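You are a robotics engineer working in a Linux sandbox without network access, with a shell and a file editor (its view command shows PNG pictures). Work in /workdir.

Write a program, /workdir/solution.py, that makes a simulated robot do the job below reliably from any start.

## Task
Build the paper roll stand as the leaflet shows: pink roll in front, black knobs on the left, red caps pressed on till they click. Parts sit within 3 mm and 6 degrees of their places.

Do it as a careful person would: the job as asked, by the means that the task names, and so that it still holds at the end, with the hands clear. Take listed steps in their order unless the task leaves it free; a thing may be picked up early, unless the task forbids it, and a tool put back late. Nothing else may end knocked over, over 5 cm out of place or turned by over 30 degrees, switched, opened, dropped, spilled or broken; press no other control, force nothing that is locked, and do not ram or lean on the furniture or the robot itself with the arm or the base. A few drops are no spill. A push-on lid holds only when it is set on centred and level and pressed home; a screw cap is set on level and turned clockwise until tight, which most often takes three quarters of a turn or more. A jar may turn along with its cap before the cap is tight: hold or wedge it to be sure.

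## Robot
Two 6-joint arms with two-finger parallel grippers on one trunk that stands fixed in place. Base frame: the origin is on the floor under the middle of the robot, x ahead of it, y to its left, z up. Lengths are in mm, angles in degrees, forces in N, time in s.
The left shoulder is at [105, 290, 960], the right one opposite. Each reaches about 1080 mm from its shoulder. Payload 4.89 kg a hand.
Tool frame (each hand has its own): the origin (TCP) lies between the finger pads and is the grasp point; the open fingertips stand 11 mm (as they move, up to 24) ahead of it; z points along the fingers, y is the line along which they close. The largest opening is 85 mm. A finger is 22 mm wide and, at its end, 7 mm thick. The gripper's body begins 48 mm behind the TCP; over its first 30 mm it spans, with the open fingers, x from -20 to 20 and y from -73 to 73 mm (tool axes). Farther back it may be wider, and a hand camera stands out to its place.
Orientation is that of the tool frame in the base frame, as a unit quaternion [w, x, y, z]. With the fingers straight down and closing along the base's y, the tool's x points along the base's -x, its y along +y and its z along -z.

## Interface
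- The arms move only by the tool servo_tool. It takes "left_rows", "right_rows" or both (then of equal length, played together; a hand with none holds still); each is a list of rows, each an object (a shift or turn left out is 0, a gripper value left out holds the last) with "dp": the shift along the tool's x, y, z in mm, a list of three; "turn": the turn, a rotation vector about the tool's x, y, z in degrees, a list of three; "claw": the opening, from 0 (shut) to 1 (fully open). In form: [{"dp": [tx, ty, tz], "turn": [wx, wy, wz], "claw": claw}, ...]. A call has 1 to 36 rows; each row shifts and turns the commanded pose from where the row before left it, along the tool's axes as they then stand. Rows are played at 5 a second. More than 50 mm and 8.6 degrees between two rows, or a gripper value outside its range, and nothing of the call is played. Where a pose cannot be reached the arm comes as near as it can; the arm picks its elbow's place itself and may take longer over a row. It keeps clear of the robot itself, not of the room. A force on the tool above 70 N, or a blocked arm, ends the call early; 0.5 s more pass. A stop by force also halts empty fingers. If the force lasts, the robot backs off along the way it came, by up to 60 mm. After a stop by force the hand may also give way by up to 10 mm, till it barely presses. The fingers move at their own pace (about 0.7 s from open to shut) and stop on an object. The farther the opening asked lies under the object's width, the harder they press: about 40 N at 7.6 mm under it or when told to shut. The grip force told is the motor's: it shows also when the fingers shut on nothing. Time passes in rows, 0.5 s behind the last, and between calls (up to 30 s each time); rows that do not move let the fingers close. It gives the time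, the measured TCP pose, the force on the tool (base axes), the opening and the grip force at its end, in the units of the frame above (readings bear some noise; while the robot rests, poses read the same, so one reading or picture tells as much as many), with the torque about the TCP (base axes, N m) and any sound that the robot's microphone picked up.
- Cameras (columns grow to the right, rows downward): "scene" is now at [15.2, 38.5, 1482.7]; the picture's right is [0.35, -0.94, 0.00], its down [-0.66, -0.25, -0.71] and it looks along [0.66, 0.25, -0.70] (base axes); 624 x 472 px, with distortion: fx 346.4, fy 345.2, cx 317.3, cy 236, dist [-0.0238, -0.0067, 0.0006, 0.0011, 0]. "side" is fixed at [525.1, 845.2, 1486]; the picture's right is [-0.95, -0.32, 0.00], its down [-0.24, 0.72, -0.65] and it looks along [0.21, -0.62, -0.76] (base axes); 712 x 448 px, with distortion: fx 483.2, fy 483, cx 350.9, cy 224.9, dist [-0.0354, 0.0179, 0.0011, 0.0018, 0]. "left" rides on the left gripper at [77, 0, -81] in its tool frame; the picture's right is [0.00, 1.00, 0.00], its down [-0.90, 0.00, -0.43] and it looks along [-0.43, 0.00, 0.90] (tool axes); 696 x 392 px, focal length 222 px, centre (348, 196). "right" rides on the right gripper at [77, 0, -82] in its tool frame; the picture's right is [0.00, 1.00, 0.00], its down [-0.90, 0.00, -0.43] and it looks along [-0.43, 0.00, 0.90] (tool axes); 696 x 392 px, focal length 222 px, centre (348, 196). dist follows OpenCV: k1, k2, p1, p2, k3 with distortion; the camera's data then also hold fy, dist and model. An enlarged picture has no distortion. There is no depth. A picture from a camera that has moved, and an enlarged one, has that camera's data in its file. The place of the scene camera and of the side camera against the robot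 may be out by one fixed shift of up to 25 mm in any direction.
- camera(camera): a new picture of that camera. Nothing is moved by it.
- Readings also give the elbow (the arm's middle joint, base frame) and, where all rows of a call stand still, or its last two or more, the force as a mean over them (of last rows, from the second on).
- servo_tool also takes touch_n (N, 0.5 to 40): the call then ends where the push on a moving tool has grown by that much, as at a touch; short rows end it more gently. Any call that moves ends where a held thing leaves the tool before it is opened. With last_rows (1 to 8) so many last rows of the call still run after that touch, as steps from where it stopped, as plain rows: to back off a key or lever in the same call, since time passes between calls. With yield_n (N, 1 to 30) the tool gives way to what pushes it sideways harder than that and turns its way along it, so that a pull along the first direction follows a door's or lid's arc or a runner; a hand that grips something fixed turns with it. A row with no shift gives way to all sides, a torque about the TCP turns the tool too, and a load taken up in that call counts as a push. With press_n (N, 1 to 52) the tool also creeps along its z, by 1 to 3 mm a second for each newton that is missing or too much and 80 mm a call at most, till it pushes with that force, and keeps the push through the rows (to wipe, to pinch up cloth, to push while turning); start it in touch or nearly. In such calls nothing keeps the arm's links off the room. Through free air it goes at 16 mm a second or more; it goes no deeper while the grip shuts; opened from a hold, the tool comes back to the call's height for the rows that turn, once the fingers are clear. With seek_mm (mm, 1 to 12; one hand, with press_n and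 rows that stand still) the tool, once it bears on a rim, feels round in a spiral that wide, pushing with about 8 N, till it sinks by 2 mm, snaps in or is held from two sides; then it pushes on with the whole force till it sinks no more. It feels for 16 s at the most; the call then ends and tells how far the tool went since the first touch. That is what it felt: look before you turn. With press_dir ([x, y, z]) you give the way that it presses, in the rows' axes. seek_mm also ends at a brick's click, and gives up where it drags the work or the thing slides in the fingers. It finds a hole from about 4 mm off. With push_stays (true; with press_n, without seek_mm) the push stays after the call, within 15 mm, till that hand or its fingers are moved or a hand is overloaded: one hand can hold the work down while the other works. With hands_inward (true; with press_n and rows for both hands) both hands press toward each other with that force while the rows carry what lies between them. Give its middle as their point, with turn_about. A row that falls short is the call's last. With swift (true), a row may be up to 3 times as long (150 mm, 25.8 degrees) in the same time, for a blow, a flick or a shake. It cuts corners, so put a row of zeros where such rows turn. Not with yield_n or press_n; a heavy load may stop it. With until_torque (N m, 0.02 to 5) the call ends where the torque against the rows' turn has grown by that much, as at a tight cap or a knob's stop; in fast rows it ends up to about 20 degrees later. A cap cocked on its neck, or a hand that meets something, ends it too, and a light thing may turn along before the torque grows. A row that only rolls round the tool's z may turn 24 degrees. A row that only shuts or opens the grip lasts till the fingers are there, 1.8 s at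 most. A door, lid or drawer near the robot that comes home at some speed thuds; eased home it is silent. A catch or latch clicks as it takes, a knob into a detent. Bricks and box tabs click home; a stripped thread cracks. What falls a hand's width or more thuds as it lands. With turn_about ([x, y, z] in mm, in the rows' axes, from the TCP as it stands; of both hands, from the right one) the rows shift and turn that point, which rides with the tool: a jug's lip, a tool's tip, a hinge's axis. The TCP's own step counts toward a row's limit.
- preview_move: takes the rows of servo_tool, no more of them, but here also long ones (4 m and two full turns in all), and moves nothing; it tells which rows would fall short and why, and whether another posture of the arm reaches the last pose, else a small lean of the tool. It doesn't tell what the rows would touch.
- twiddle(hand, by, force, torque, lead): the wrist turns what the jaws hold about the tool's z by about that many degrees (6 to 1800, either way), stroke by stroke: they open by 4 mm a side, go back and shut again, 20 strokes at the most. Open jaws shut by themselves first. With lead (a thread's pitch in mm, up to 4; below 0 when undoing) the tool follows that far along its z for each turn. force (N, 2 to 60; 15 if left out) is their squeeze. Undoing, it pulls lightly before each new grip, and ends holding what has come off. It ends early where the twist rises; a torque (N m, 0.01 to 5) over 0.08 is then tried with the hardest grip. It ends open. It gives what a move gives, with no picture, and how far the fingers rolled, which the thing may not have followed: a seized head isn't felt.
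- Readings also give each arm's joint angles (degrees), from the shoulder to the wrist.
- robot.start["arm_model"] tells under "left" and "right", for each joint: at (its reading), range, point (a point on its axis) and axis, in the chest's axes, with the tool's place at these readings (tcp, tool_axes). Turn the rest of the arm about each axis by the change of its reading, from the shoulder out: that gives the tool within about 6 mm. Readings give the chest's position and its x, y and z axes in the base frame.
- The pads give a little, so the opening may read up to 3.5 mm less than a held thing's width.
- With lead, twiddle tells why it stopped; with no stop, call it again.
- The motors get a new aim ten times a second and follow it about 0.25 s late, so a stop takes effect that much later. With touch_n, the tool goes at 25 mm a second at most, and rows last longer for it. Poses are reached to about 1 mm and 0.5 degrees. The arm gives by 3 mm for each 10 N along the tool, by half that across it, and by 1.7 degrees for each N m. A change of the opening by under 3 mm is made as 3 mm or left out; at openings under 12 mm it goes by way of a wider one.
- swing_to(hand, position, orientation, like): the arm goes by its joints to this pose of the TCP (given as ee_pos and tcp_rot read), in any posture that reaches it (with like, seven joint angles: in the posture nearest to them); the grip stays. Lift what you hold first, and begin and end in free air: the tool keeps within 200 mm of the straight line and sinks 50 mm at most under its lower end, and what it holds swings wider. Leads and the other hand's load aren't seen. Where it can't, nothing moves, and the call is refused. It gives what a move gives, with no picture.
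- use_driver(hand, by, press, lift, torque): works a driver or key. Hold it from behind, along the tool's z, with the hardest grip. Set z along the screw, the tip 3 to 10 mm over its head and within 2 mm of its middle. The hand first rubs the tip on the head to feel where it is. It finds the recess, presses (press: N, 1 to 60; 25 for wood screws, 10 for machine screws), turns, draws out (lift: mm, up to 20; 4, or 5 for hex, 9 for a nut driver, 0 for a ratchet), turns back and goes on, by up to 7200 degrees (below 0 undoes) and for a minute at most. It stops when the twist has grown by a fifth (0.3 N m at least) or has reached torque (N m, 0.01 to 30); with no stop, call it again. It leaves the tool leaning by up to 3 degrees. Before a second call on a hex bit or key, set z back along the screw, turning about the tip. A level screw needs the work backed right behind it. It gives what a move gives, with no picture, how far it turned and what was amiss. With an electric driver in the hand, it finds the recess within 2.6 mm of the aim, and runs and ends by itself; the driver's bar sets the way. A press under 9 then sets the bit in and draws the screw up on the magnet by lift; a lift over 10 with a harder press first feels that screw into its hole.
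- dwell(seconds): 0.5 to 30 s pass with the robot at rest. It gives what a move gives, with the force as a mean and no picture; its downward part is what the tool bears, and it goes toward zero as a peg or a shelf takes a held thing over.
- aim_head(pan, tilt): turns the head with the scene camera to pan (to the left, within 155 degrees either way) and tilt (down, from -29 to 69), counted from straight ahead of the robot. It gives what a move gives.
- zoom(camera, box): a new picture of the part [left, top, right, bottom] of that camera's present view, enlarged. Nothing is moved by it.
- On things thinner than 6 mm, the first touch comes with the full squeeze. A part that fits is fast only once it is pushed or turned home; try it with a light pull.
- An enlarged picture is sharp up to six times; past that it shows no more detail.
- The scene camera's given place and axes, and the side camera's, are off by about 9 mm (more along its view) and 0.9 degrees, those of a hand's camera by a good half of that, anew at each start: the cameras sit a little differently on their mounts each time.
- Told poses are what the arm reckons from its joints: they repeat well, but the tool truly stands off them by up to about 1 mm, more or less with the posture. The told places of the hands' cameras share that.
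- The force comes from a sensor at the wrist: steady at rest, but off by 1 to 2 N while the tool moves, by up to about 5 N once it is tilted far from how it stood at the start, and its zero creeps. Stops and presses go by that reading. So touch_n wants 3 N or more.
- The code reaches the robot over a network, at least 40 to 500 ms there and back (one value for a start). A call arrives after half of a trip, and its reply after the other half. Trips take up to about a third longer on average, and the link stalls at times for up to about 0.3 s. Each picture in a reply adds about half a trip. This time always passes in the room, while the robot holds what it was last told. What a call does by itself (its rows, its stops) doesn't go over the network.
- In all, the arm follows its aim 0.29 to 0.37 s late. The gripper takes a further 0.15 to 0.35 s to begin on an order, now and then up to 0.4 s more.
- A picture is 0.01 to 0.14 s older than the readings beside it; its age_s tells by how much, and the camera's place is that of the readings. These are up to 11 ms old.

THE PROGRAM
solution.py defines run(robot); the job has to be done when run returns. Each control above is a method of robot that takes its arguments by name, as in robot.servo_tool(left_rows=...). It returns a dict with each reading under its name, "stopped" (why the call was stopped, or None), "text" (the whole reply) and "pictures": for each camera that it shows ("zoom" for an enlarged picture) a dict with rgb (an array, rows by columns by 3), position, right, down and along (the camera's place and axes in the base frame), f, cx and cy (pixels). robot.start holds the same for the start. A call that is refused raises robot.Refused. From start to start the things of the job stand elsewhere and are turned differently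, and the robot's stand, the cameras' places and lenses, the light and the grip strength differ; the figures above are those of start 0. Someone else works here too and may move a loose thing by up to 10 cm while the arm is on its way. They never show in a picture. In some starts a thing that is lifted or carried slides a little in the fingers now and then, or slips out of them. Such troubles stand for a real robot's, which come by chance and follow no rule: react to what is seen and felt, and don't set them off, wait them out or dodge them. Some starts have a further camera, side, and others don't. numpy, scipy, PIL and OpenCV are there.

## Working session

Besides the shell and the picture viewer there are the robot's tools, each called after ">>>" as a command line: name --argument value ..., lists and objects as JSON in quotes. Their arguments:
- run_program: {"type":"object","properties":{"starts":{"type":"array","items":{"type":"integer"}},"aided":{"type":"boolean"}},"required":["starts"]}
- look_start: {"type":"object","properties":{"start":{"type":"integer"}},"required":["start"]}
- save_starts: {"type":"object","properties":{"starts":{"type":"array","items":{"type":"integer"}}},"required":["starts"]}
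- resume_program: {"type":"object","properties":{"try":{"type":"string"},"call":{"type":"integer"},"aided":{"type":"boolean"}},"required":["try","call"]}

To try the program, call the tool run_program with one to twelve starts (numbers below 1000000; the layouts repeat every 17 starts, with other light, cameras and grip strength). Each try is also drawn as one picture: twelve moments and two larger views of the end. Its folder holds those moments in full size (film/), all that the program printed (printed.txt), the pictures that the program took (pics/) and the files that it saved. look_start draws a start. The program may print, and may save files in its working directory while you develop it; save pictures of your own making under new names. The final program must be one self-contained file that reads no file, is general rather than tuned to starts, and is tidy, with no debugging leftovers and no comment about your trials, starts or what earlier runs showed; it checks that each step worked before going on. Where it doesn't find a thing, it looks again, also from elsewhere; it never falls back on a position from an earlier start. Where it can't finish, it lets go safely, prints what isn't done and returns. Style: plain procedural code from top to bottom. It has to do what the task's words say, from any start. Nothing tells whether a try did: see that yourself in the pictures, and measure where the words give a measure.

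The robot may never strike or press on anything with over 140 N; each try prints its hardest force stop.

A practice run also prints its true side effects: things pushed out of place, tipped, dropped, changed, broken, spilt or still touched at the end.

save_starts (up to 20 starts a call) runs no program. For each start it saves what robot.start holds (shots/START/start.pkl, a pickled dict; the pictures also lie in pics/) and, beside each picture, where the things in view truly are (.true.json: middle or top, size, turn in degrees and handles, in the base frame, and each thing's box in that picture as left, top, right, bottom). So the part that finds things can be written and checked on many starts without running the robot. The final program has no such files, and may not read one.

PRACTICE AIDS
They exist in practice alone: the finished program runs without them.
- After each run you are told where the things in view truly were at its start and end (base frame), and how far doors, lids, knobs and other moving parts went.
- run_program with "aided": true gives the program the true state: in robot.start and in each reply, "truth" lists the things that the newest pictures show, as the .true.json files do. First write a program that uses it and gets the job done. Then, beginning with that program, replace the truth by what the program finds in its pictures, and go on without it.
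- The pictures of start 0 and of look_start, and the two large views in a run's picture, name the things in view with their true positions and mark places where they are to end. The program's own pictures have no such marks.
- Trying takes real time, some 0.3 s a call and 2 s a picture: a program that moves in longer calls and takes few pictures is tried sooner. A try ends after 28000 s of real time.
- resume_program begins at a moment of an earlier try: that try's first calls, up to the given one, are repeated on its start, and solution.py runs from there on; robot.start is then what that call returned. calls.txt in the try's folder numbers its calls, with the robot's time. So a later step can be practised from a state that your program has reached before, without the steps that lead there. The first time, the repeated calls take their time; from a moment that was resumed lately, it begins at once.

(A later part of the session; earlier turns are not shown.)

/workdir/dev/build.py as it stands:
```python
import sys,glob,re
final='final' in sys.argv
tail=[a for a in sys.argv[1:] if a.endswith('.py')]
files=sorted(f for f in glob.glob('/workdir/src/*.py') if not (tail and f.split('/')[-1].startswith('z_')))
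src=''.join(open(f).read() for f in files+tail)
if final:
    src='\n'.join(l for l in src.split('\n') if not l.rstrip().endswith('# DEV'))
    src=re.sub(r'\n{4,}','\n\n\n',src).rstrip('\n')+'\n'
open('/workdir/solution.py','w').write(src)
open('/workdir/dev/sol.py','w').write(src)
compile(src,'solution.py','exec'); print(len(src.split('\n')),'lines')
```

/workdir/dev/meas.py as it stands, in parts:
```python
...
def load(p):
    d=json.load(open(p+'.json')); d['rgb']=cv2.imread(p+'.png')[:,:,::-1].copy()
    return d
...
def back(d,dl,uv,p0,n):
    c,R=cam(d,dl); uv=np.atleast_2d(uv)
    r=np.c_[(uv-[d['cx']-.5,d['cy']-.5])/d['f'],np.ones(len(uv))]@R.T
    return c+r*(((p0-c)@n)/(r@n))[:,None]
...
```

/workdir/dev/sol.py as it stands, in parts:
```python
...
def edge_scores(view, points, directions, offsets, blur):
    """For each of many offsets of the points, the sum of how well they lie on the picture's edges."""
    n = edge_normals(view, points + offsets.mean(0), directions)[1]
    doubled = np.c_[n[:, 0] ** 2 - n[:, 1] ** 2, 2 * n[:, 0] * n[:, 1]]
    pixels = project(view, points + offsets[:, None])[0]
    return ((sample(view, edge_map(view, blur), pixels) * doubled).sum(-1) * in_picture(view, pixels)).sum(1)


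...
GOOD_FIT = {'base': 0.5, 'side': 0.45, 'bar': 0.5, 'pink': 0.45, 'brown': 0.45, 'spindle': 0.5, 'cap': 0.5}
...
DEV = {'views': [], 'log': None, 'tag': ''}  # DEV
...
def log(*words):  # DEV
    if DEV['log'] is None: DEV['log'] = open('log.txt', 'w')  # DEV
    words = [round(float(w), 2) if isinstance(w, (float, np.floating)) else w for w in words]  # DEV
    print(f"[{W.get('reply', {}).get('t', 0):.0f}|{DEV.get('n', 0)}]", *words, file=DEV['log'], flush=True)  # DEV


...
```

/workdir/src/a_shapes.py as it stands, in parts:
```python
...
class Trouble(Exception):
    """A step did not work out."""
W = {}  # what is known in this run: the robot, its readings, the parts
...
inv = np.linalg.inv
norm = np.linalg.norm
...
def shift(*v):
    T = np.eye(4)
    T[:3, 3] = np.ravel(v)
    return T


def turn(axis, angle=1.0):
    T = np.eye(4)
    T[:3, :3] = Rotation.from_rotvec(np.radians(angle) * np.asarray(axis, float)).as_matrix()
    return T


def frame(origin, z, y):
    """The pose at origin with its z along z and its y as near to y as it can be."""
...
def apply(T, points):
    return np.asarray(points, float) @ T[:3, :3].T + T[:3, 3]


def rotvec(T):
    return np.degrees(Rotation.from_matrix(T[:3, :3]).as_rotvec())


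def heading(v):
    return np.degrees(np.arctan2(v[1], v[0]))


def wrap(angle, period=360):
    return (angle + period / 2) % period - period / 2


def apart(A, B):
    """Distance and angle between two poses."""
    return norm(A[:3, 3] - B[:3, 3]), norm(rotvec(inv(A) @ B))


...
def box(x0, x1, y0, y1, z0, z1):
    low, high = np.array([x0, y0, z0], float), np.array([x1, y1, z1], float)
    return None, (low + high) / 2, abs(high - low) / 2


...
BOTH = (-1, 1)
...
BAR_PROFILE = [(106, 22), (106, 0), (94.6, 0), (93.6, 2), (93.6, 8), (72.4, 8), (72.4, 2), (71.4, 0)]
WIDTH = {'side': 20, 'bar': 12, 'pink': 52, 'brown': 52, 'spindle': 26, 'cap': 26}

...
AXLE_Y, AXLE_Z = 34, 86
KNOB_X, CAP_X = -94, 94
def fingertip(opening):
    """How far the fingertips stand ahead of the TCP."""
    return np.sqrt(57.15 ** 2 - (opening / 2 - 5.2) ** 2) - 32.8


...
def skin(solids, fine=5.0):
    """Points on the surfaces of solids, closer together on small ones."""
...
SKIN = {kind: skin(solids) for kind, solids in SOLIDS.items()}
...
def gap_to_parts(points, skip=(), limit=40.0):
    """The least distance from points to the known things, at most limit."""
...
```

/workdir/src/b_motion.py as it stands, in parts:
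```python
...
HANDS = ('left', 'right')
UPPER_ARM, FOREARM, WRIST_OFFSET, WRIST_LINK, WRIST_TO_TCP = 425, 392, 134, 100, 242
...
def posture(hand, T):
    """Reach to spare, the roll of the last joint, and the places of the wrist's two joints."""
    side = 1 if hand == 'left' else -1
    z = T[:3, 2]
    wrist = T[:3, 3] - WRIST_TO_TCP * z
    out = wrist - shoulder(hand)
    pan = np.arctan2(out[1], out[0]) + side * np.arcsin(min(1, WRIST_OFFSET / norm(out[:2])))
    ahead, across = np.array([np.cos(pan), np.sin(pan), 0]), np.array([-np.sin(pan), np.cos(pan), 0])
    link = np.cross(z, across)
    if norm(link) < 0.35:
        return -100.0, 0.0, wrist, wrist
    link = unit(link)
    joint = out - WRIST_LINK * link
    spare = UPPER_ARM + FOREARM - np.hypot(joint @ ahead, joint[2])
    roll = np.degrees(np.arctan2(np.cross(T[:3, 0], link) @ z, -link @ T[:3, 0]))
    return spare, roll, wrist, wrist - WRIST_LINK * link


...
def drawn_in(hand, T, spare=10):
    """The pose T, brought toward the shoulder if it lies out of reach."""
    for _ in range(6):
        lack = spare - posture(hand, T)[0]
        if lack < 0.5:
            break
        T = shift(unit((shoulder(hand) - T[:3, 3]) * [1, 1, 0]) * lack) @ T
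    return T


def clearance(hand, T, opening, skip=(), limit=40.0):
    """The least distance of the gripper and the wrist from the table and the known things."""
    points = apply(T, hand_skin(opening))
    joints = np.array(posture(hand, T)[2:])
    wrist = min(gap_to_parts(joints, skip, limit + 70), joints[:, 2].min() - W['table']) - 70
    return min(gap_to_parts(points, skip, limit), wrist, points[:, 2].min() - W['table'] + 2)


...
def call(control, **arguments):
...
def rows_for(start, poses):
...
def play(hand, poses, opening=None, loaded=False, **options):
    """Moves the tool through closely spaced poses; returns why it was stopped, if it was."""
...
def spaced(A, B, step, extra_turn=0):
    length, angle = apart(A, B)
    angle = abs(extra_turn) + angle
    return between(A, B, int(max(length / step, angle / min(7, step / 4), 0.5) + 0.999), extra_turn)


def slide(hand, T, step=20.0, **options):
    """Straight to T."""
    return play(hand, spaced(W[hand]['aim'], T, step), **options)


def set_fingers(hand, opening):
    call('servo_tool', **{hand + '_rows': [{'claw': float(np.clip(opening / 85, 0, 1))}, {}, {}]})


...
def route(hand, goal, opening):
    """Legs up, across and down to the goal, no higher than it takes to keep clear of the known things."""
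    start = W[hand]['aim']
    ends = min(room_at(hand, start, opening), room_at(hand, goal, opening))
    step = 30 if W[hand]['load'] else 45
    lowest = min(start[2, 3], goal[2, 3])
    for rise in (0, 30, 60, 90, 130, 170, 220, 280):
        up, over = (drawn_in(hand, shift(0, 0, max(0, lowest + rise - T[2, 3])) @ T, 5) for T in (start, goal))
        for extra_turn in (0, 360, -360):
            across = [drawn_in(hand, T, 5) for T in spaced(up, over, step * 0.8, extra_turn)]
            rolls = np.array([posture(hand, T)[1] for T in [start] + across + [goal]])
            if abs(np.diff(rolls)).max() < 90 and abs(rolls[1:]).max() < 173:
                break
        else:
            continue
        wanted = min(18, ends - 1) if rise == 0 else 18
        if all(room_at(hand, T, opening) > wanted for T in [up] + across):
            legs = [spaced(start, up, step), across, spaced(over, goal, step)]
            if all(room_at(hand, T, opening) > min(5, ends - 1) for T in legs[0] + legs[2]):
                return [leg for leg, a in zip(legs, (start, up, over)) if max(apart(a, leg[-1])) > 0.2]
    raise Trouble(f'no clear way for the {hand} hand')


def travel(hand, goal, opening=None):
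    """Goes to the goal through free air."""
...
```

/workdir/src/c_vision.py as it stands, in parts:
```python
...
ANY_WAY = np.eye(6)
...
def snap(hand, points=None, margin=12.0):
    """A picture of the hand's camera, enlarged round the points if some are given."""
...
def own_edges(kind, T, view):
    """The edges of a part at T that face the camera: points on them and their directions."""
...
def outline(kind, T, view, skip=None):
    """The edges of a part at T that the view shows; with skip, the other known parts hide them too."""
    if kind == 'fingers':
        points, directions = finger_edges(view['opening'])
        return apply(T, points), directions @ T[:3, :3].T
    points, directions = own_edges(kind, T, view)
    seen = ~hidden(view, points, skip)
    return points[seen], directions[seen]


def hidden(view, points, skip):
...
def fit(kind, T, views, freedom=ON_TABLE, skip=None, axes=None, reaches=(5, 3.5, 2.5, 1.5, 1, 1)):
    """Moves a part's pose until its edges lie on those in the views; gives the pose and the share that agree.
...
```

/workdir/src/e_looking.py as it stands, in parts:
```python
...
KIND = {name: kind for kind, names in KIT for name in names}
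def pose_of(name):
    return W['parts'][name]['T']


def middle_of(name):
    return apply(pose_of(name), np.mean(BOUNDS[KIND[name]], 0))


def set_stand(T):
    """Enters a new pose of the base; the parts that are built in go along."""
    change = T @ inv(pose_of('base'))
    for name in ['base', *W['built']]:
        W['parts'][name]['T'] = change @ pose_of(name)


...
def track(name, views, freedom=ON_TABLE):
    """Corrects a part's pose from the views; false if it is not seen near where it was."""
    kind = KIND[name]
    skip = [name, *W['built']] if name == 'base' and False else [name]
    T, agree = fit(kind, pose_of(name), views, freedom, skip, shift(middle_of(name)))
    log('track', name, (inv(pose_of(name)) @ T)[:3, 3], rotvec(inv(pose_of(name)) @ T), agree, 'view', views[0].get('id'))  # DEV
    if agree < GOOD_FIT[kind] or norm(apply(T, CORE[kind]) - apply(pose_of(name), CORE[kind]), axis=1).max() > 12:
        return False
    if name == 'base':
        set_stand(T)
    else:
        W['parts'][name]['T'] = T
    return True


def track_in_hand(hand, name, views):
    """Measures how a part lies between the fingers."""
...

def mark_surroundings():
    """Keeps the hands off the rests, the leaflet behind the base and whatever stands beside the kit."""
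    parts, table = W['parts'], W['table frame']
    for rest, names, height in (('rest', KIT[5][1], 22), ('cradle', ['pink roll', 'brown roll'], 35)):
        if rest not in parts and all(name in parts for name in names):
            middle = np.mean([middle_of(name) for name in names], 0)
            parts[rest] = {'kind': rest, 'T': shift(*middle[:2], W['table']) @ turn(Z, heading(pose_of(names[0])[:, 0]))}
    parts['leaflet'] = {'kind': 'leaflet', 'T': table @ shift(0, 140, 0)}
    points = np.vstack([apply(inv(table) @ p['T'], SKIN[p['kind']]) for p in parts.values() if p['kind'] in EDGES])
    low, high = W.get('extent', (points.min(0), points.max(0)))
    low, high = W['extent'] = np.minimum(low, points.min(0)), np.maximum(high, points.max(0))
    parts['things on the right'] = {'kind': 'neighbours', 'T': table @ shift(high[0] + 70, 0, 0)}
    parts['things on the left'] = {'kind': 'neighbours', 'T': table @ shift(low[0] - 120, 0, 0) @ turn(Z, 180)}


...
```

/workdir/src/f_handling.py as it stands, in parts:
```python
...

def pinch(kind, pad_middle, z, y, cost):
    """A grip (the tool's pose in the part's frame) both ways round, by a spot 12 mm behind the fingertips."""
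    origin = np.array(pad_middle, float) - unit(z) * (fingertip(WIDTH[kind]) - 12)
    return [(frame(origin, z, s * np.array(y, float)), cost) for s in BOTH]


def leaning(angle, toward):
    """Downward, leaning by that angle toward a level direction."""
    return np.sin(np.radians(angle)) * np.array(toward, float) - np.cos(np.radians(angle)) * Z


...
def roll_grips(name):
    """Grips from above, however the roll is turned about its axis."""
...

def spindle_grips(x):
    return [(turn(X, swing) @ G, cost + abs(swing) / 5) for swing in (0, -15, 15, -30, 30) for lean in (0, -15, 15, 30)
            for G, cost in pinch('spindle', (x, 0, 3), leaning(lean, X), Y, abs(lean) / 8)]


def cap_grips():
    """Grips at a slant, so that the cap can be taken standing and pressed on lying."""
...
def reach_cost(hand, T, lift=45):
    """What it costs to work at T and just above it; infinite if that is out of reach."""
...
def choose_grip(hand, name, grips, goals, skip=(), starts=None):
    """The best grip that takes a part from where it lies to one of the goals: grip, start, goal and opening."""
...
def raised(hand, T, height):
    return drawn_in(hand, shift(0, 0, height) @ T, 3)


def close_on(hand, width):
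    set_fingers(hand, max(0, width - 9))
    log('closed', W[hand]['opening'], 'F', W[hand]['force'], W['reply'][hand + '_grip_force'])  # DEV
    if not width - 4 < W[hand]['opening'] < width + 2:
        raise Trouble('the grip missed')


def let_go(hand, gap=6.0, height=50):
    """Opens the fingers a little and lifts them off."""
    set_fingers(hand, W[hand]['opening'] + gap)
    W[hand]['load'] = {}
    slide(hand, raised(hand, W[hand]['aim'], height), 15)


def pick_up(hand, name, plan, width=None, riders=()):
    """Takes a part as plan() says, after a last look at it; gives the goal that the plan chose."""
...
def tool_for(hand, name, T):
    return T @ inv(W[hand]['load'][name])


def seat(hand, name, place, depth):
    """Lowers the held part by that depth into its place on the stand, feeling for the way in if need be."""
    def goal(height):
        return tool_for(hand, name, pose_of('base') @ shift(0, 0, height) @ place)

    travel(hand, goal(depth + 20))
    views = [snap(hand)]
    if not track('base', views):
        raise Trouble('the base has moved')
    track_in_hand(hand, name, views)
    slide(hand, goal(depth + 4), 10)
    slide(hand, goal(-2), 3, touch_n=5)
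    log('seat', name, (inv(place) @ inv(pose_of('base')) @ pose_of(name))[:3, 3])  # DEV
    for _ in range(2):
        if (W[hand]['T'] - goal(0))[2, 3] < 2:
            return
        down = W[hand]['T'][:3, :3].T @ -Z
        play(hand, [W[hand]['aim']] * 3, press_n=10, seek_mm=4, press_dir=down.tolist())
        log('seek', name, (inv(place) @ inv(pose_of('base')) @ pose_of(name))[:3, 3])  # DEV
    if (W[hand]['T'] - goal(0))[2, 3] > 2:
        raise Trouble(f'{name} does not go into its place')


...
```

```bash
cd /workdir; cat runs/009*/log.txt | cut -c1-260
```

```text
[0|0] search base [821.82 229.96 740.  ] [0.88 0.88 0.88 0.88 0.88 0.88 0.46 0.44 0.44 0.42]
[5|2] camera left [-2.21 -1.21  2.82] [ 0.27  0.16 -0.07] 0.98
[5|3] camera right [0.28 0.59 0.65] [ 0.12 -0.13 -0.07] 1.0
[16|9] search base [820.35 215.29 740.  ] [0.94 0.94 0.94 0.74 0.45 0.4  0.38 0.3  0.3  0.25]
[16|9] table 739.44
[16|9] search bar 1 [692.2  220.14 739.44] [0.84 0.76 0.73]
[16|9] search bar 2 [661.16 184.11 739.44] [0.76]
[16|9] search pink roll [880.33 499.64 774.17] [0.72 0.72 0.45 0.32 0.28 0.26 0.26 0.25 0.23 0.23]
[16|9] search side 1 [797.61  38.09 739.44] [0.84 0.84 0.74 0.71 0.47 0.4  0.37 0.32 0.32 0.3 ]
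[16|9] search side 2 [732.2  -10.15 739.44] [0.83 0.83 0.44 0.32 0.32 0.3 ]
[16|9] search brown roll [849.74 431.   774.33] [0.85 0.39 0.39 0.39 0.37 0.35 0.33 0.32 0.32]
[16|9] search spindle 1 [684.23 601.42 761.44] [0.66 0.63 0.47 0.37 0.37 0.29 0.25]
[16|9] search spindle 2 [636.72 593.4  761.44] [0.63 0.37 0.37 0.29]
[16|9] search cap 1 [858.79 -47.72 739.44] [0.9  0.77]
[16|9] search cap 2 [679.87 -64.94 739.44] [0.77]
[16|9] track base [ 0. -0.  0.] [ 0.  0. -0.] 0.96 view 3
[16|9] track bar 1 [ 0. -0.  0.] [0. 0. 0.] 0.84 view 3
[16|9] track bar 2 [ 0. -0.  0.] [0. 0. 0.] 0.76 view 3
[16|9] track pink roll [ 0.    0.02 -0.05] [0.   0.   0.01] 0.91 view 3
[16|9] track side 1 [-0. -0.  0.] [ 0.  0. -0.] 0.84 view 3
[16|9] track side 2 [-0.  0.  0.] [ 0.    0.   -0.02] 0.83 view 3
[16|9] track brown roll [-0.  0. -0.] [ 0.  0. -0.] 0.85 view 3
[16|9] track spindle 1 [ 0.01 -0.    0.  ] [ 0.  0. -0.] 0.66 view 3
[16|9] track spindle 2 [-0.  0.  0.] [ 0.  0. -0.] 0.64 view 3
[16|9] track cap 1 [ 0. -0. -0.] [-0. -0. -0.] 0.9 view 3
[16|9] track cap 2 [ 0. -0. -0.] [-0.  0. -0.] 0.77 view 3
[16|9] label None
[16|9] label (np.float64(0.25199222529782966), np.float32(0.23986429))
[16|9] grip side 1 30 0.06 [ 0.    0.   88.15] z [ 0.  0. -1.] room 4.27 8
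[16|9] grip side 1 30 0.06 [ 0.    0.   88.15] z [ 0.  0. -1.] room 4.27 8
[33|11] track side 1 [ 0.36 -0.75  0.  ] [0.   0.   0.23] 0.86 view 6
[38|13]     left {'touch_n': 6} [798.3  38.6 827.1] F [ 0.  -0.2 -0.2] w 28.3 
[40|14] closed 19.9 F [-0.1  0.2 -0.2] 35.8
[42|15] lifted side 1 F [-0.7  0.5 -2.3] [-0.06, -0.1, 0.0]
[49|19] track base [ 0.3  -0.09  0.  ] [0.   0.   0.14] 0.92 view 7
[49|19] in hand side 1 [ 0.22  0.   -0.06] [ 0.   -0.07 -0.  ] 0.84 view 7
[49|19]    6dof [ 0.21 -0.07 -0.07] [ 0.02 -0.07  0.02] 0.83
[54|21]     left {'touch_n': 5} [822.1 298.5 837. ] F [-1.4  0.7  1.2] w 19.9 stopped in row 7 (left hand): the force on the tool changed by as much as was asked
[54|21] seat side 1 [ 0.53 -0.07 -0.04]
[61|25] track base [-0.63  0.18  0.  ] [0.   0.   0.01] 0.99 view 8
[61|25] track side 1 [-0.01  0.2  -0.19] [ 0.01 -0.02  0.28] 0.85 view 8
[61|25] grip side 2 48 0.17 [ 0.    0.   88.15] z [ 0.  0. -1.] room 8 8
[61|25] grip side 2 48 0.17 [ 0.    0.   88.15] z [ 0.  0. -1.] room 8 8
[64|27] track side 2 [ 0.23 -0.31  0.  ] [0.   0.   0.09] 0.83 view 9
[69|29]     left {'touch_n': 6} [732.7 -10.3 828. ] F [ 0.2 -0.5  0.5] w 31.2 
[71|30] closed 19.9 F [ 0.5  0.  -0.1] 36.1
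[74|31] lifted side 2 F [-0.1  0.1 -2.8] [0.02, 0.0, 0.0]
[76|33] track base [-0.08  0.15  0.  ] [ 0.    0.   -0.06] 0.99 view 10
[76|33] in hand side 2 [-0.12  0.   -0.51] [-0.   -0.06 -0.  ] 0.81 view 10
[76|33]    6dof [-0.16 -0.17 -0.49] [-0.24 -0.01 -0.1 ] 0.87
[81|35]     left {'touch_n': 5} [819.  132.3 837.7] F [-0.4  0.3  0.4] w 19.9 stopped in row 7 (left hand): the force on the tool changed by as much as was asked
[81|35] seat side 2 [-0.58  0.19  0.21]
[88|39] track base [ 0.22 -0.39  0.  ] [0.   0.   0.01] 0.97 view 11
[88|39] track side 2 [-0.11 -0.3  -0.01] [-0.33 -0.05  0.23] 0.8 view 11
[88|39] grip bar 1 100 2.11 [ 0.    0.   28.84] z [ 0.  0. -1.] room 2.37 8
[88|39] grip bar 1 100 2.11 [ 0.    0.   28.84] z [ 0.  0. -1.] room 2.37 8
[94|42] track bar 1 [-0.19 -0.04  0.  ] [0. 0. 0.] 0.88 view 12
[100|44]     left {'touch_n': 6} [692.1 220.3 768.6] F [-0.7  0.9  0.3] w 18.1 
[102|45] closed 12.0 F [-0.8  0.9  0.3] 34.6
[104|46] lifted bar 1 F [ 0.  -0.1 -2.3] [0.04, 0.01, 0.0]
[110|50] track base [-0.22  0.35  0.  ] [0.   0.   0.03] 0.99 view 13
[110|50] in hand bar 1 [ 0.63 -0.    1.76] [-0.   -0.39 -0.  ] 0.94 view 13
[110|50]    6dof [0.63 0.08 2.05] [-0.   -0.58  0.07] 0.96
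[115|52]     left {'touch_n': 5} [750.1 216.7 803.9] F [-0.2  0.   0.3] w 12.0 
[115|52] seat bar 1 [-0.08 -0.35 -1.55]
[121|56] track base [ 0.32 -0.17  0.  ] [ 0.    0.   -0.08] 1.0 view 14
[121|56] track bar 1 [ 0.03 -0.15 -2.34] [ 0.37  1.73 -0.17] 0.99 view 14
[121|56] grip bar 2 100 0.84 [ 0.    0.   28.84] z [ 0.  0. -1.] room 6.59 8
[121|56] grip bar 2 100 0.84 [ 0.    0.   28.84] z [ 0.  0. -1.] room 6.59 8
[124|58] track bar 2 [-0.4  -0.17  0.  ] [0.   0.   0.15] 0.98 view 15
[128|60]     left {'touch_n': 6} [661.6 184.2 767.2] F [0.4 0.2 0.3] w 22.8 
[131|61] closed 12.0 F [0.3 0.3 0. ] 41.3
[133|62] lifted bar 2 F [-0.7  0.5 -2.4] [-0.04, -0.07, -0.01]
[140|66] track base [-0.22 -0.24  0.  ] [0.   0.   0.05] 0.95 view 16
[140|66] in hand bar 2 [-0.02 -0.    2.1 ] [ 0.  -0.5  0. ] 0.96 view 16
[140|66]    6dof [-0.01  0.06  2.5 ] [ 0.01 -0.21 -0.07] 0.94
[145|68]     left {'touch_n': 5} [891.8 214.7 802.5] F [-0.4  0.   1.4] w 12.0 
[145|68] seat bar 2 [-0.22 -0.48 -1.69]
[152|72] track base [0.1  0.44 0.  ] [ 0.    0.   -0.06] 0.96 view 17
[152|72] track bar 2 [ 0.19  0.37 -0.44] [1.66 0.49 0.04] 0.93 view 17
```

```bash
cd /workdir; python - <<'E'
s=open('src/b_motion.py').read()
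s=s.replace("""    spare = UPPER_ARM + FOREARM - np.hypot(joint @ ahead, joint[2])
""","""    spare = UPPER_ARM + FOREARM - np.hypot(joint @ ahead, joint[2]) if norm(out[:2]) > 330 else -100.0
""")
s=s.replace("""        lack = spare - posture(hand, T)[0]
        if lack < 0.5:
""","""        lack = spare - posture(hand, T)[0]
        if lack < 0.5 or lack == spare + 100:
""")
s=s.replace("""            rolls = np.array([posture(hand, T)[1] for T in [start] + across + [goal]])
            if abs(np.diff(rolls)).max() < 90 and abs(rolls[1:]).max() < 173:
""","""            spares, rolls = np.array([posture(hand, T)[:2] for T in [start] + across + [goal]]).T
            if abs(np.diff(rolls)).max() < 90 and abs(rolls[1:]).max() < 173 and spares[1:].min() > 0:
""")
open('src/b_motion.py','w').write(s)

s=open('src/c_vision.py').read()
s=s.replace("""    points, directions = own_edges(kind, T, view)
    seen = ~hidden(view, points, skip)
""","""    if kind == 'stand':
        change = T @ inv(W['parts']['base']['T'])
        members = [name for name in W['built'] if W['parts'][name]['kind'] in ('side', 'bar')]
        edges = [outline(W['parts'][name]['kind'], W['parts'][name]['T'], view, [name]) for name in ['base', *members]]
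        return apply(change, np.vstack([e[0] for e in edges])), np.vstack([e[1] for e in edges]) @ change[:3, :3].T
    points, directions = own_edges(kind, T, view)
    seen = ~hidden(view, points, skip)
""")
open('src/c_vision.py','w').write(s)

s=open('src/e_looking.py').read()
s=s.replace("""    skip = [name, *W['built']] if name == 'base' and False else [name]
    T, agree = fit(kind, pose_of(name), views, freedom, skip, shift(middle_of(name)))
""","""    T, agree = fit('stand' if name == 'base' else kind, pose_of(name), views, freedom, [name], shift(middle_of(name)))
""")
open('src/e_looking.py','w').write(s)

s=open('src/f_handling.py').read()
s=s.replace("""    slide(hand, goal(-2), 3, touch_n=5)""","""    slide(hand, goal(-5), 3, touch_n=5)""")
s=s.replace("""def pinch(kind, pad_middle, z, y, cost):""","""def pinch(kind, pad_middle, z, y, cost):""")
s=s.replace("""def spindle_grips(x):
    return [(turn(X, swing) @ G, cost + abs(swing) / 5) for swing in (0, -15, 15, -30, 30) for lean in (0, -15, 15, 30)
            for G, cost in pinch('spindle', (x, 0, 3), leaning(lean, X), Y, abs(lean) / 8)]
""","""def spindle_grips(name):
    \"\"\"Grips on the shaft, next to the knob.\"\"\"
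    W['parts'][name]['T'] = frame(pose_of(name)[:3, 3], np.cross(pose_of(name)[:3, 0], np.cross(Z, pose_of(name)[:3, 0])),
                                  np.cross(Z, pose_of(name)[:3, 0]))
    return [(turn(X, swing) @ G, cost + abs(swing) / 5) for swing in (0, -15, 15, -30, 30)
            for G, cost in pinch('spindle', (16, 0, 4), -Z, Y, 0)]
""")
open('src/f_handling.py','w').write(s)
s=open('src/a_shapes.py').read()
s=s.replace("'spindle': 26, 'cap': 26}","'spindle': 16, 'cap': 26}")
open('src/a_shapes.py','w').write(s)
E
cat > src/g_stand.py <<'E'
# ---------------------------------------------------------------- moving the stand within reach

def footprint_gaps(poses):
    """For each pose of the base, its distance from the things that lie round it."""
    things = [apply(p['T'], SKIN[p['kind']]) for name, p in W['parts'].items() if name not in ['base', *W['built']]]
    points = np.vstack(things)
    points = points[(points[:, 2] < W['table'] + 45) & (norm(points - pose_of('base')[:3, 3], axis=1) < 480)]
    points = points[np.unique(np.floor(points[:, :2] / 6) @ [1, 1000], return_index=True)[1]]
    return np.array([(abs(apply(inv(T), points)[:, :2]) - [115, 100]).max(1).min() for T in poses])


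def stand_paths(goal):
    """Ways for the base to the goal: straight, or with the turn made on a free spot."""
    start = pose_of('base')
    angle = wrap(heading(goal[:, 0]) - heading(start[:, 0]))
    yield spaced(start, goal, 10)
    if abs(angle) > 15:
        spots = [goal[:3, 3] + [x, y, 0] for x in range(-60, 61, 20) for y in range(-60, 61, 20)]
        for spot in sorted(spots, key=lambda p: norm(p - goal[:3, 3]) + norm(p - start[:3, 3]))[:25]:
            A, B = shift(spot - start[:3, 3]) @ start, shift(spot - goal[:3, 3]) @ goal
            yield spaced(start, A, 10) + spaced(A, B, 10) + spaced(B, goal, 10)


def handles():
    """Grips for dragging, in the stand's frame: on a bar if one is in, else on a side, else on the rim."""
    local = {name: inv(pose_of('base')) @ pose_of(name) for name in W['built']}
    bars = [T for name, T in local.items() if KIND[name] == 'bar']
    sides = [T for name, T in local.items() if KIND[name] == 'side']
    if bars:
        return 12, [(T @ G, cost) for T in bars for lean in (0, -20, 20) for x in (0, -30, 30)
                    for G, cost in pinch('bar', (x, 0, 11), leaning(lean, X), Y, abs(lean) / 10 + abs(x) / 30)]
    if sides:
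        return 20, [(T @ G, cost) for T in sides for lean in (0, -20, 20)
                    for G, cost in pinch('side', (0, 0, 70), leaning(lean, Y), X, abs(lean) / 10)]
    return 21.5, [grip for s in BOTH for lean in (0, -15, 15) for y in (0, -45, 45)
                  for grip in pinch('side', (104.2 * s, y, 24.5 + abs(lean) / 7), leaning(lean, Y), X, abs(lean) / 8 + abs(y) / 20)]


def drag(hand, path):
    """Slides the stand over the table along the path; false if no grip serves for it."""
    width, grips = handles()
    start = pose_of('base')
    options = []
    for G, cost in grips:
        rolls = [posture(hand, T @ G)[1] for T in [start] + path]
        if abs(np.diff(rolls)).max() < 90:
            options.append((cost + max(reach_cost(hand, T @ G) for T in [start, *path[::3], path[-1]]), G))
    members = ['base', *W['built']]
    for cost, G in sorted(options, key=lambda option: option[0]):
        if cost < np.inf and clearance(hand, start @ G, width + 10, members, 8) > 1:
            break
    else:
        return False
    log('drag', start[:2, 3], heading(start[:, 0]), '->', path[-1][:2, 3], heading(path[-1][:, 0]), 'grip', G[:3, 3], G[:3, 2], cost)  # DEV
    travel(hand, raised(hand, start @ G, 65), 60)
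    look_at_stand(hand)
    if apart(start, pose_of('base'))[0] > 6:
        return True
    grip = pose_of('base') @ G
    slide(hand, raised(hand, grip, 35), opening=width + 11)
    if slide(hand, grip, 5, touch_n=6) and apart(W[hand]['T'], grip)[0] > 3:
        raise Trouble('the fingers met something on their way to the stand')
    close_on(hand, width)
    W[hand]['load'] = {name: inv(W[hand]['T']) @ pose_of(name) for name in members}
    poses = [T @ G for T in path]
    for first in range(0, len(poses), 12):
        stopped = play(hand, poses[first:first + 12], loaded=True)
        log('   dragging', W[hand]['force'], W['reply'][hand + '_wrist_torque'], W[hand]['opening'], apart(W[hand]['T'], W[hand]['aim']))  # DEV
        if stopped or norm(W[hand]['force']) > 35:
            break
    play(hand, [W[hand]['T']], loaded=True)
    let_go(hand, 11, 65)
    pose = pose_of('base')
    set_stand(shift(*pose[:2, 3], W['table']) @ turn(Z, heading(pose[:, 0])))
    set_fingers(hand, 60)
    look_at_stand(hand)
    return True


def shortfall(T, needs):
    """How badly the hands reach what they need with the stand at T; needs are (hand, tool poses on the stand)."""
    worst = 0
    for hand, tools in needs:
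        worst = max(worst, min(reach_cost(hand, T @ G) + cost for G, cost in tools))
        if worst == np.inf:
            break
    return worst


def bring_within_reach(hand, needs, facing=False):
    """Slides the stand, no farther than it takes, to where the needs are in reach and, if asked, it faces the robot."""
    table = W['table frame']
    for _ in range(4):
        start = pose_of('base')
        yaw = heading((inv(table) @ start)[:, 0])
        if shortfall(start, needs) < 6 and not (facing and abs(yaw) > 35):
            return True
        here = (inv(table) @ start)[:3, 3]
        yaws = [0, -15, 15, -30, 30] + [yaw] * int(abs(yaw) < 30) if facing else [yaw]
        spots = [(x, y) for x in range(-180, 181, 15) for y in range(30, int(W['extent'][0][1]) + 85, -15)]
        efforts = [(np.hypot(x - here[0], y - here[1]) / 40 + abs(wrap(a - yaw)) / 15 + facing * abs(a) / 30, x, y, a)
                   for x, y in spots for a in yaws]
        goals = [(effort, table @ shift(x, y, 0) @ turn(Z, a)) for effort, x, y, a in sorted(efforts)]
        gaps = footprint_gaps([start] + [T for _, T in goals])
        ranked = []
        for (effort, T), gap in zip(goals, gaps[1:]):
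            if gap > 10 and (len(ranked) < 30 or effort < ranked[29][0]):
                ranked.append((effort + shortfall(T, needs) + max(0, 45 - gap) / 10, T))
                ranked.sort(key=lambda item: item[0])
        paths = (path for cost, T in ranked[:30] if cost < np.inf for path in stand_paths(T))
        if not any(footprint_gaps(path).min() > min(6, gaps[0] - 1) and drag(hand, path) for path in paths):
            break
    return shortfall(pose_of('base'), needs) < np.inf


def look_at_stand(hand):
    views = [snap(hand)]
    if not track('base', views):
        raise Trouble('the stand is lost')
    return views


E
cat > src/h_rolls.py <<'E'
# ---------------------------------------------------------------- rolls, spindles and caps

KNOB_GAP = 32  # between the knob and the roll while the two are carried


def fingertip_pushes(point, way):
    """Tool poses that put the edge of the shut fingertips at the point, to push along x (way 1) or against it."""
    poses = []
    for (slant, cost), swing in itertools.product(((60, 0), (75, 0.5), (45, 0.5)), (0, 25, 50, -25, 65)):
        sin, cos = np.sin(np.radians(slant)), np.cos(np.radians(slant))
        z = np.array([way * cos, 0, -sin])
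        origin = -11 * np.array([way * sin, 0, cos]) - fingertip(0) * z
        for s in BOTH:
            G = frame(origin, z, s * Y)
            poses.append((shift(point) @ turn(X, swing) @ G, cost + abs(swing) / 25 + (way * G[0, 0] > 0)))
    return poses


def best_pose(hand, tools, opening, skip=(), back=np.zeros(3)):
    """Of tool poses in the stand's frame, the best one that is in reach and free, also when drawn back."""
    stand = pose_of('base')
    for cost, G in sorted(((cost + reach_cost(hand, stand @ G, 20), G) for G, cost in tools), key=lambda o: o[0]):
        if cost < np.inf and all(clearance(hand, stand @ shift(t * back) @ G, opening, skip, 8) > 2 for t in (0, 1)):
            return G
    raise Trouble(f'the {hand} hand cannot get at the stand')


def threading_spots(hand, roll):
    """Poses for a roll on the table, its x pointing the way the spindle goes in, with their costs."""
    lane = np.vstack([skin([box(-330, 110, -16, 16, 8, 40)], 8), skin([box(-120, 70, -45, 45, 8, 60)], 8)])
    table, spots = W['table frame'], []
    for x, y, yaw in itertools.product(range(-400, 401, 25), range(-250, 101, 25), range(0, 360, 30)):
        T = table @ shift(x, y, 26) @ turn(Z, yaw)
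        ends = apply(T, [(-65, -30, 0), (-65, 30, 0), (65, -30, 0), (65, 30, 0)])
        if (ends[:, :2] @ W['hull'][:, :2].T + W['hull'][:, 2]).max() < 10:
            grips = [T @ frame((x, 0, 16), -Z, Y) for x in (0, -86, -270)]
            cost = max(min(reach_cost(hand, G), reach_cost(hand, G @ turn(Z, 180))) for G in grips)
            spots.append((cost + np.hypot(x, y) / 200 + abs(wrap(yaw - 90)) / 60, T))
    free = []
    for cost, T in sorted(spots, key=lambda spot: spot[0]):
        if cost == np.inf or len(free) > 5 and cost > free[5][1]:
            break
        gap = gap_to_parts(apply(T, lane), [roll], 40)
        if gap > 8:
            free.append((T, cost + (40 - gap) / 8))
            free.sort(key=lambda spot: spot[1])
    return free[:6]


def lay_roll_on_table(hand, roll):
    spots = threading_spots(hand, roll)
    goals = [(T @ turn(Z, a), cost) for T, cost in spots for a in (0, 180)]
    goal = pick_up(hand, roll, lambda: choose_grip(hand, roll, roll_grips(roll), goals))
    spot = next(T for T, _ in spots if apart(T, goal)[0] < 1 and apart(T, goal)[1] % 180 < 1 or apart(T @ turn(Z, 180), goal) < (1, 1) and False)
    travel(hand, tool_for(hand, roll, shift(0, 0, 30) @ goal))
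    track_in_hand(hand, roll, [snap(hand)])
    slide(hand, tool_for(hand, roll, shift(0, 0, 8) @ goal), 10)
    slide(hand, tool_for(hand, roll, shift(0, 0, -5) @ goal), 3, touch_n=4)
    let_go(hand, 30, 60)
    W['parts'][roll]['T'] = spot
    track(roll, [snap(hand)])


def thread(hand, roll, spindle):
    """Pushes the spindle through the roll that lies on the table."""
    def goal(gap):
        return pose_of(roll) @ shift(-70 - gap, 0, -0.5)

    pick_up(hand, spindle, lambda: choose_grip(hand, spindle, spindle_grips(spindle), [(goal(215), 0)], [roll]))
    travel(hand, tool_for(hand, spindle, goal(225)))
    views = [snap(hand)]
    track_in_hand(hand, spindle, views)
    track(roll, views)
    slide(hand, tool_for(hand, spindle, goal(208)), 10)
    for gap in (190, 150, 100, KNOB_GAP):
        stopped = slide(hand, tool_for(hand, spindle, goal(gap)), 5, touch_n=5)
        snap(hand)  # DEV
    let_go(hand, 12, 60)
    set_fingers(hand, 85)
    views = [snap(hand)]
    track(roll, views)
    W['parts'][spindle]['T'] = pose_of(roll) @ shift(-70 - KNOB_GAP, 0, -1.5)
    track(spindle, views)


def hang_roll(hand, roll, spindle, y):
    """Lays the roll between the sides with its spindle in their slots."""
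    place = shift(0, y, AXLE_Z + 1.5)
    pick_up(hand, roll, lambda: choose_grip(hand, roll, roll_grips(roll), [(pose_of('base') @ place, 0)], [spindle]),
            riders=[spindle])
    seat(hand, roll, place @ shift(0, 0, -2), 48)
    let_go(hand, 5, 60)
    W['parts'][roll]['T'] = pose_of('base') @ shift(0, y, AXLE_Z - 1.5)
    W['parts'][spindle]['T'] = pose_of('base') @ shift(-70 - KNOB_GAP, y, AXLE_Z)
    W['built'] += [roll, spindle]
    set_fingers(hand, 85)
    views = look_at_stand(hand)
    track(roll, views, ANY_WAY[:3])
    track(spindle, views, ANY_WAY[:3])


def push_spindle_home(hand, spindle, y):
    G = best_pose(hand, fingertip_pushes((KNOB_X - 20, y, AXLE_Z), 1), 0, [spindle], -20 * X)
    short = KNOB_X - (inv(pose_of('base')) @ pose_of(spindle))[0, 3]
    travel(hand, pose_of('base') @ shift(-short - 8, 0, 0) @ G, 0)
    slide(hand, pose_of('base') @ G, 3, touch_n=6)
    slide(hand, pose_of('base') @ shift(-10, 0, 0) @ G)
    W['parts'][spindle]['T'] = pose_of('base') @ shift(KNOB_X, y, AXLE_Z)


def cap_places(y):
    return [(shift(CAP_X, y, AXLE_Z) @ turn(X, swing), abs(swing) / 20) for swing in (0, 20, 35, -20, 50)]


def cap_needs():
    presses = [(T @ G, a + b) for T, a in cap_places(AXLE_Y)[:3] for G, b in cap_grips()]
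    return [('right', presses), ('left', fingertip_pushes((KNOB_X - 20, AXLE_Y, AXLE_Z), 1))]


def nudge_both(targets):
    rows = {hand + '_rows': rows_for(W[hand]['aim'], [T, T, T]) for hand, T in targets.items()}
    reply = call('servo_tool', **rows)
    for hand, T in targets.items():
        W[hand]['aim'] = T
    return reply


def press_cap(cap, spindle, y):
    """The right hand presses a cap on while the left one backs the knob."""
    hand, helper = 'right', 'left'
    stand = pose_of('base')
    goals = [(stand @ T, cost) for T, cost in cap_places(y)]
    starts = lambda: [shift(pose_of(cap)[:3, 3]) @ turn(Z, a) @ turn(Y, -90) for a in range(0, 360, 20)]
    goal = pick_up(hand, cap, lambda: choose_grip(hand, cap, cap_grips(), goals, [spindle], starts()))
    place = inv(stand) @ goal
    backing = best_pose(helper, fingertip_pushes((KNOB_X - 20, y, AXLE_Z), 1), 0, [spindle], -20 * X)
    travel(helper, pose_of('base') @ shift(-15, 0, 0) @ backing, 0)
    slide(helper, pose_of('base') @ shift(-0.5, 0, 0) @ backing, 3)
    travel(hand, tool_for(hand, cap, pose_of('base') @ shift(32, 0, 0) @ place))
    views = look_at_stand(hand)
    close = [snap(hand, apply(pose_of('base'), [(90, y, AXLE_Z), (150, y, AXLE_Z)]), 22)]
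    track_in_hand(hand, cap, close)
    track(spindle, close + views, ANY_WAY[:3])
    axis = pose_of('base')[:3, 0]
    slide(hand, tool_for(hand, cap, pose_of('base') @ shift(18, 0, 0) @ place), 5)
    call('dwell', seconds=0.5)
    home, zero = W[helper]['T'][:3, 3], {h: W[h]['force'] for h in HANDS}
    for k in range(40):
        error = home - W[helper]['T'][:3, 3]
        reply = nudge_both({hand: shift(-1.5 * axis) @ W[hand]['aim'], helper: shift(0.7 * error) @ W[helper]['aim']})
        R = pose_of('base')[:3, :3]
        log('press', (inv(pose_of('base')) @ pose_of(cap))[:3, 3] - [CAP_X, y, AXLE_Z], 'F', (W[hand]['force'] - zero[hand]) @ R, 'L', (W[helper]['T'][:3, 3] - home) @ R, (W[helper]['force'] - zero[helper]) @ R, W[hand]['opening'])  # DEV
        if 'click' in reply['text'] or reply['stopped'] or (W[hand]['force'] - zero[hand]) @ axis > 50:
            break
    snap(hand, apply(pose_of('base'), [(90, y, AXLE_Z), (150, y, AXLE_Z)]), 22)  # DEV
    nudge_both({hand: W[hand]['T'], helper: shift(-2 * axis) @ W[helper]['T']})
    let_go(hand, 12, 50)
    slide(helper, shift(-15 * axis) @ W[helper]['aim'])
    W['parts'][cap]['T'] = pose_of('base') @ place
    W['built'].append(cap)


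E
python - <<'E'
s=open('/workdir/src/h_rolls.py').read()
a=s.index("    spot = next(T for T, _ in spots"); b=s.index("\n",a)
s=s[:a]+"    spot = next(spots[k // 2][0] for k, (T, _) in enumerate(goals) if T is goal)"+s[b:]
open('/workdir/src/h_rolls.py','w').write(s)
s=open('/workdir/src/e_looking.py').read()
s=s.replace("""    mark_surroundings()
    find_front""","""    W['hull'] = ConvexHull(np.vstack([apply(pose_of(name), SKIN[KIND[name]])[:, :2] for name in KIND])).equations
    mark_surroundings()
    find_front""")
open('/workdir/src/e_looking.py','w').write(s)
E
cat > dev/t_common.py <<'E'
def save_state(tag):
    pickle.dump({k: v for k, v in W.items() if k != 'robot'}, open(f'W_{tag}.pkl', 'wb')); log('SAVED', tag)

def load_state(robot, path, n):
    W.update(pickle.load(open(path, 'rb'))); W['robot'] = robot; DEV['n'] = n

E
cat > dev/t_drag.py <<'E'
def run(robot):
    load_state(robot, '/workdir/runs/009_start17/W.pkl', 72)
    hand='left'
    st=pose_of('base')
    A=shift(-60,-25,0)@st
    try:
        drag(hand, spaced(st,A,10))
        st=pose_of('base')
        drag(hand, spaced(st,st@turn(Z,90),10))
        st=pose_of('base')
        drag(hand, spaced(st,shift(0,-20,0)@st@turn(Z,-45),10))
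    finally:
        print(open('log.txt').read()[-1900:])
E
python dev/build.py dev/t_common.py dev/t_drag.py; tail -3 runs/009*/calls.txt | cut -c1-200
```

```text
1460 lines
70 149.5 s servo_tool
71 151.7 s servo_tool
72 152.0 s camera
```

>>> resume_program --try "009_start17" --call 72

```text
start 17: the program crashed; ended at 201 s after 24 calls; force stops 0; side effects: none; picture: runs/010_start17/film.png
truly, at the start (base frame, mm): roll stand base middle [820.0, 215.0, 752.0], turned -91.0 degrees; slotted side middle [798.0, 38.0, 787.0], turned -98.0 degrees; notched bar middle [661.0, 184.0, 751.0], turned -91.0 degrees; slotted side middle [732.0, -10.0, 787.0], turned -90.0 degrees; notched bar middle [692.0, 220.0, 751.0], turned -90.0 degrees; pink bag paper roll middle [880.0, 499.0, 775.0], turned -114.0 degrees; spindle middle [652.0, 503.0, 762.0], turned 9.0 degrees; brown bag paper roll middle [849.0, 431.0, 775.0], turned -114.0 degrees; spindle middle [699.0, 511.0, 762.0], turned -170.0 degrees; spindle cap middle [680.0, -65.0, 751.0], turned -75.0 degrees; spindle cap middle [860.0, -48.0, 751.0], turned 64.0 degrees; spindle rest middle [675.0, 507.0, 751.0], turned 10.0 degrees; blue sleeve middle [667.0, -245.0, 774.0], turned -90.0 degrees; pink sleeve middle [755.0, -245.0, 774.0], turned -90.0 degrees; plain tube middle [667.0, -330.0, 787.0], turned -90.0 degrees
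truly, at the end (base frame, mm): roll stand base middle [793.0, 190.0, 752.0], turned -24.0 degrees; slotted side middle [717.0, 223.0, 797.0], turned -24.0 degrees; notched bar middle [822.0, 254.0, 786.0], turned -24.0 degrees; slotted side middle [869.0, 156.0, 797.0], turned -24.0 degrees; notched bar middle [764.0, 125.0, 786.0], turned -24.0 degrees; pink bag paper roll middle [880.0, 499.0, 775.0], turned -114.0 degrees; spindle middle [652.0, 503.0, 762.0], turned 9.0 degrees; brown bag paper roll middle [849.0, 431.0, 775.0], turned -114.0 degrees; spindle middle [699.0, 511.0, 762.0], turned -170.0 degrees; spindle cap middle [680.0, -65.0, 751.0], turned -75.0 degrees; spindle cap middle [860.0, -48.0, 751.0], turned 64.0 degrees; paper roll stand leaflet middle [1077.0, 161.0, 873.0], turned -96.0 degrees; roll cradle middle [865.0, 465.0, 750.0], turned -114.0 degrees; pink sleeve middle [755.0, -245.0, 774.0], turned -90.0 degrees; green sleeve middle [843.0, -245.0, 774.0], turned -90.0 degrees; blue sleeve middle [667.0, -245.0, 774.0], turned -90.0 degrees
[152|72] drag [820.8  215.48] -91.16 -> [760.8  190.48] -91.16 grip [ -0.   -71.    58.34] [ 0.  0. -1.] 0.43
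[154|74] track base [-0.22  0.25  0.  ] [0.   0.   0.04] 0.74 view 0
[159|76]     left {'touch_n': 6} [750.4 217.2 797.7] F [-0.1  0.8  0. ] w 23.2 
[161|77] closed 12.0 F [-0.4  1.   0. ] 40.4
[164|78]    dragging [13.7  5.6  1.6] [-0.04, 0.04, 0.21] 12.0 (np.float64(5.610800555486872), np.float64(0.9499268249111655))
[172|83] track base [-0.52  0.21  0.  ] [0.   0.   0.19] 0.71 view 1
[172|83] drag [766.28 194.6 ] -90.36 -> [766.28 194.6 ] -0.36 grip [ -0.   -71.    58.34] [ 0.  0. -1.] 0.41
[174|85] track base [ 0.21 -0.32  0.  ] [-0. -0. -0.] 0.77 view 2
[179|87]     left {'touch_n': 6} [695.3 195.  797.3] F [-0.7  0.8  0.1] w 23.2 
[181|88] closed 12.0 F [-0.7  0.9  0.5] 38.9
[185|89]    dragging [-4.1  3.9  0.4] [-0.08, -0.1, -1.32] 16.0 (np.float64(0.6333706831097702), np.float64(2.4219741051478465))
[189|90]    dragging [-2.9  1.9  0.2] [-0.05, -0.03, -1.44] 19.2 (np.float64(0.713580190683586), np.float64(2.518705536753694))
[193|91]    dragging [-1.8  0.9 -0.1] [0.04, 0.12, -1.49] 20.7 (np.float64(0.8984261784087527), np.float64(2.7413554449818975))
[200|96] track base [-0.11 -1.6   0.  ] [ 0.    0.   -1.48] 0.12 view 3

Traceback (most recent call last):
  File "solution.py", line 1455, in run
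    drag(hand, spaced(st,st@turn(Z,90),10))
    ~~~~^^^^^^^^^^^^^^^^^^^^^^^^^^^^^^^^^^^
  File "solution.py", line 1204, in drag
    look_at_stand(hand)
    ~~~~~~~~~~~~~^^^^^^
  File "solution.py", line 1247, in look_at_stand
    raise Trouble('the stand is lost')
<run_path>.Trouble: the stand is lost
```

```bash
cd /workdir; python - <<'E'
s=open('src/g_stand.py').read()
old=s[s.index("def handles():"):s.index("def drag(")]
new='''def handles():
    """The width and the grips for dragging, in the stand's frame: on a side's middle tooth, else on the rim."""
    sides = [inv(pose_of('base')) @ pose_of(name) for name in W['built'] if KIND[name] == 'side']
    if sides:
        return 50.7, [(T @ G, cost) for T in sides for lean in (0, -15, 15)
                      for G, cost in pinch(50.7, (0, 0, 87 + abs(lean) / 6), leaning(lean, X), Y, abs(lean) / 6)]
    return 21.5, [grip for s in BOTH for lean in (0, -15, 15) for y in (0, -45, 45) for grip in
                  pinch(21.5, (104.2 * s, y, 24.5 + abs(lean) / 7), leaning(lean, Y), X, abs(lean) / 8 + abs(y) / 20)]


'''
s=s.replace(old,new)
s=s.replace("opening=width + 11)","opening=width + (4 if W['built'] else 11))").replace("let_go(hand, 11, 65)","let_go(hand, 4 if W['built'] else 11, 65)")
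old=s[s.index("def look_at_stand("):]
new='''def look_at_stand(hand):
    """Corrects the pose of the stand from where the hand is, or seeks it from above; gives the views."""
    views = [snap(hand)]
    if not track('base', views):
        seek_stand(views)
        if not track('base', views):
            raise Trouble('the stand is lost')
    return views


def seek_stand(views):
    start = pose_of('base')
    offsets = np.array([(x, y, 0) for x in range(-120, 121, 3) for y in range(-120, 121, 3)], float)
    found = []
    for yaw in range(-36, 37, 2):
        T = start @ turn(Z, yaw)
        scores = 0
        for view in views:
            points, directions = outline('stand', start, view)
            change, keep = T @ inv(start), slice(None, None, 1 + len(points) // 130)
            scores = scores + edge_scores(view, apply(change, points[keep]), directions[keep] @ change[:3, :3].T, offsets, 2.5)
        found.append((scores.max(), shift(offsets[scores.argmax()]) @ T))
    fits = []
    for _, T in sorted(found, key=lambda item: -item[0])[:6]:
        set_stand(T)
        fits.append(fit('stand', T, views, reaches=(8, 6, 4, 2.5, 1.5, 1)))
    T, agree = max(fits, key=lambda result: result[1])
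    log('seek stand', (inv(start) @ T)[:3, 3], rotvec(inv(start) @ T), [round(f[1], 2) for f in fits])  # DEV
    set_stand(T if agree > GOOD_FIT['base'] else start)


'''
s=s.replace(old,new)
open('src/g_stand.py','w').write(s)
import re
s=open('src/f_handling.py').read()
s=s.replace("def pinch(kind, pad_middle","def pinch(width, pad_middle").replace("fingertip(WIDTH[kind]) - 12","fingertip(width) - 12")
for k,w in (('side',20),('bar',12),('pink',52),('spindle',16),('cap',26)): s=s.replace(f"pinch('{k}',",f"pinch({w},")
open('src/f_handling.py','w').write(s)
E
cat > dev/t_drag.py <<'E'
def run(robot):
    load_state(robot, '/workdir/runs/009_start17/W.pkl', 72)
    hand='left'
    st=pose_of('base')
    A=shift(-70,-45,0)@st
    try:
        drag(hand, spaced(st,A,10))
        st=pose_of('base')
        drag(hand, spaced(st,st@turn(Z,90),10))
        st=pose_of('base')
        drag(hand, spaced(st,shift(0,20,0)@st@turn(Z,-90),10))
    finally:
        print(open('log.txt').read().replace('np.float64','')[-2000:])
E
sed -i "s/W\[hand\]\['opening'\], apart(W\[hand\]\['T'\], W\[hand\]\['aim'\]))/W[hand]['opening'], *apart(W[hand]['T'], W[hand]['aim']))/" src/g_stand.py
python dev/build.py dev/t_common.py dev/t_drag.py
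```

```text
1479 lines
```

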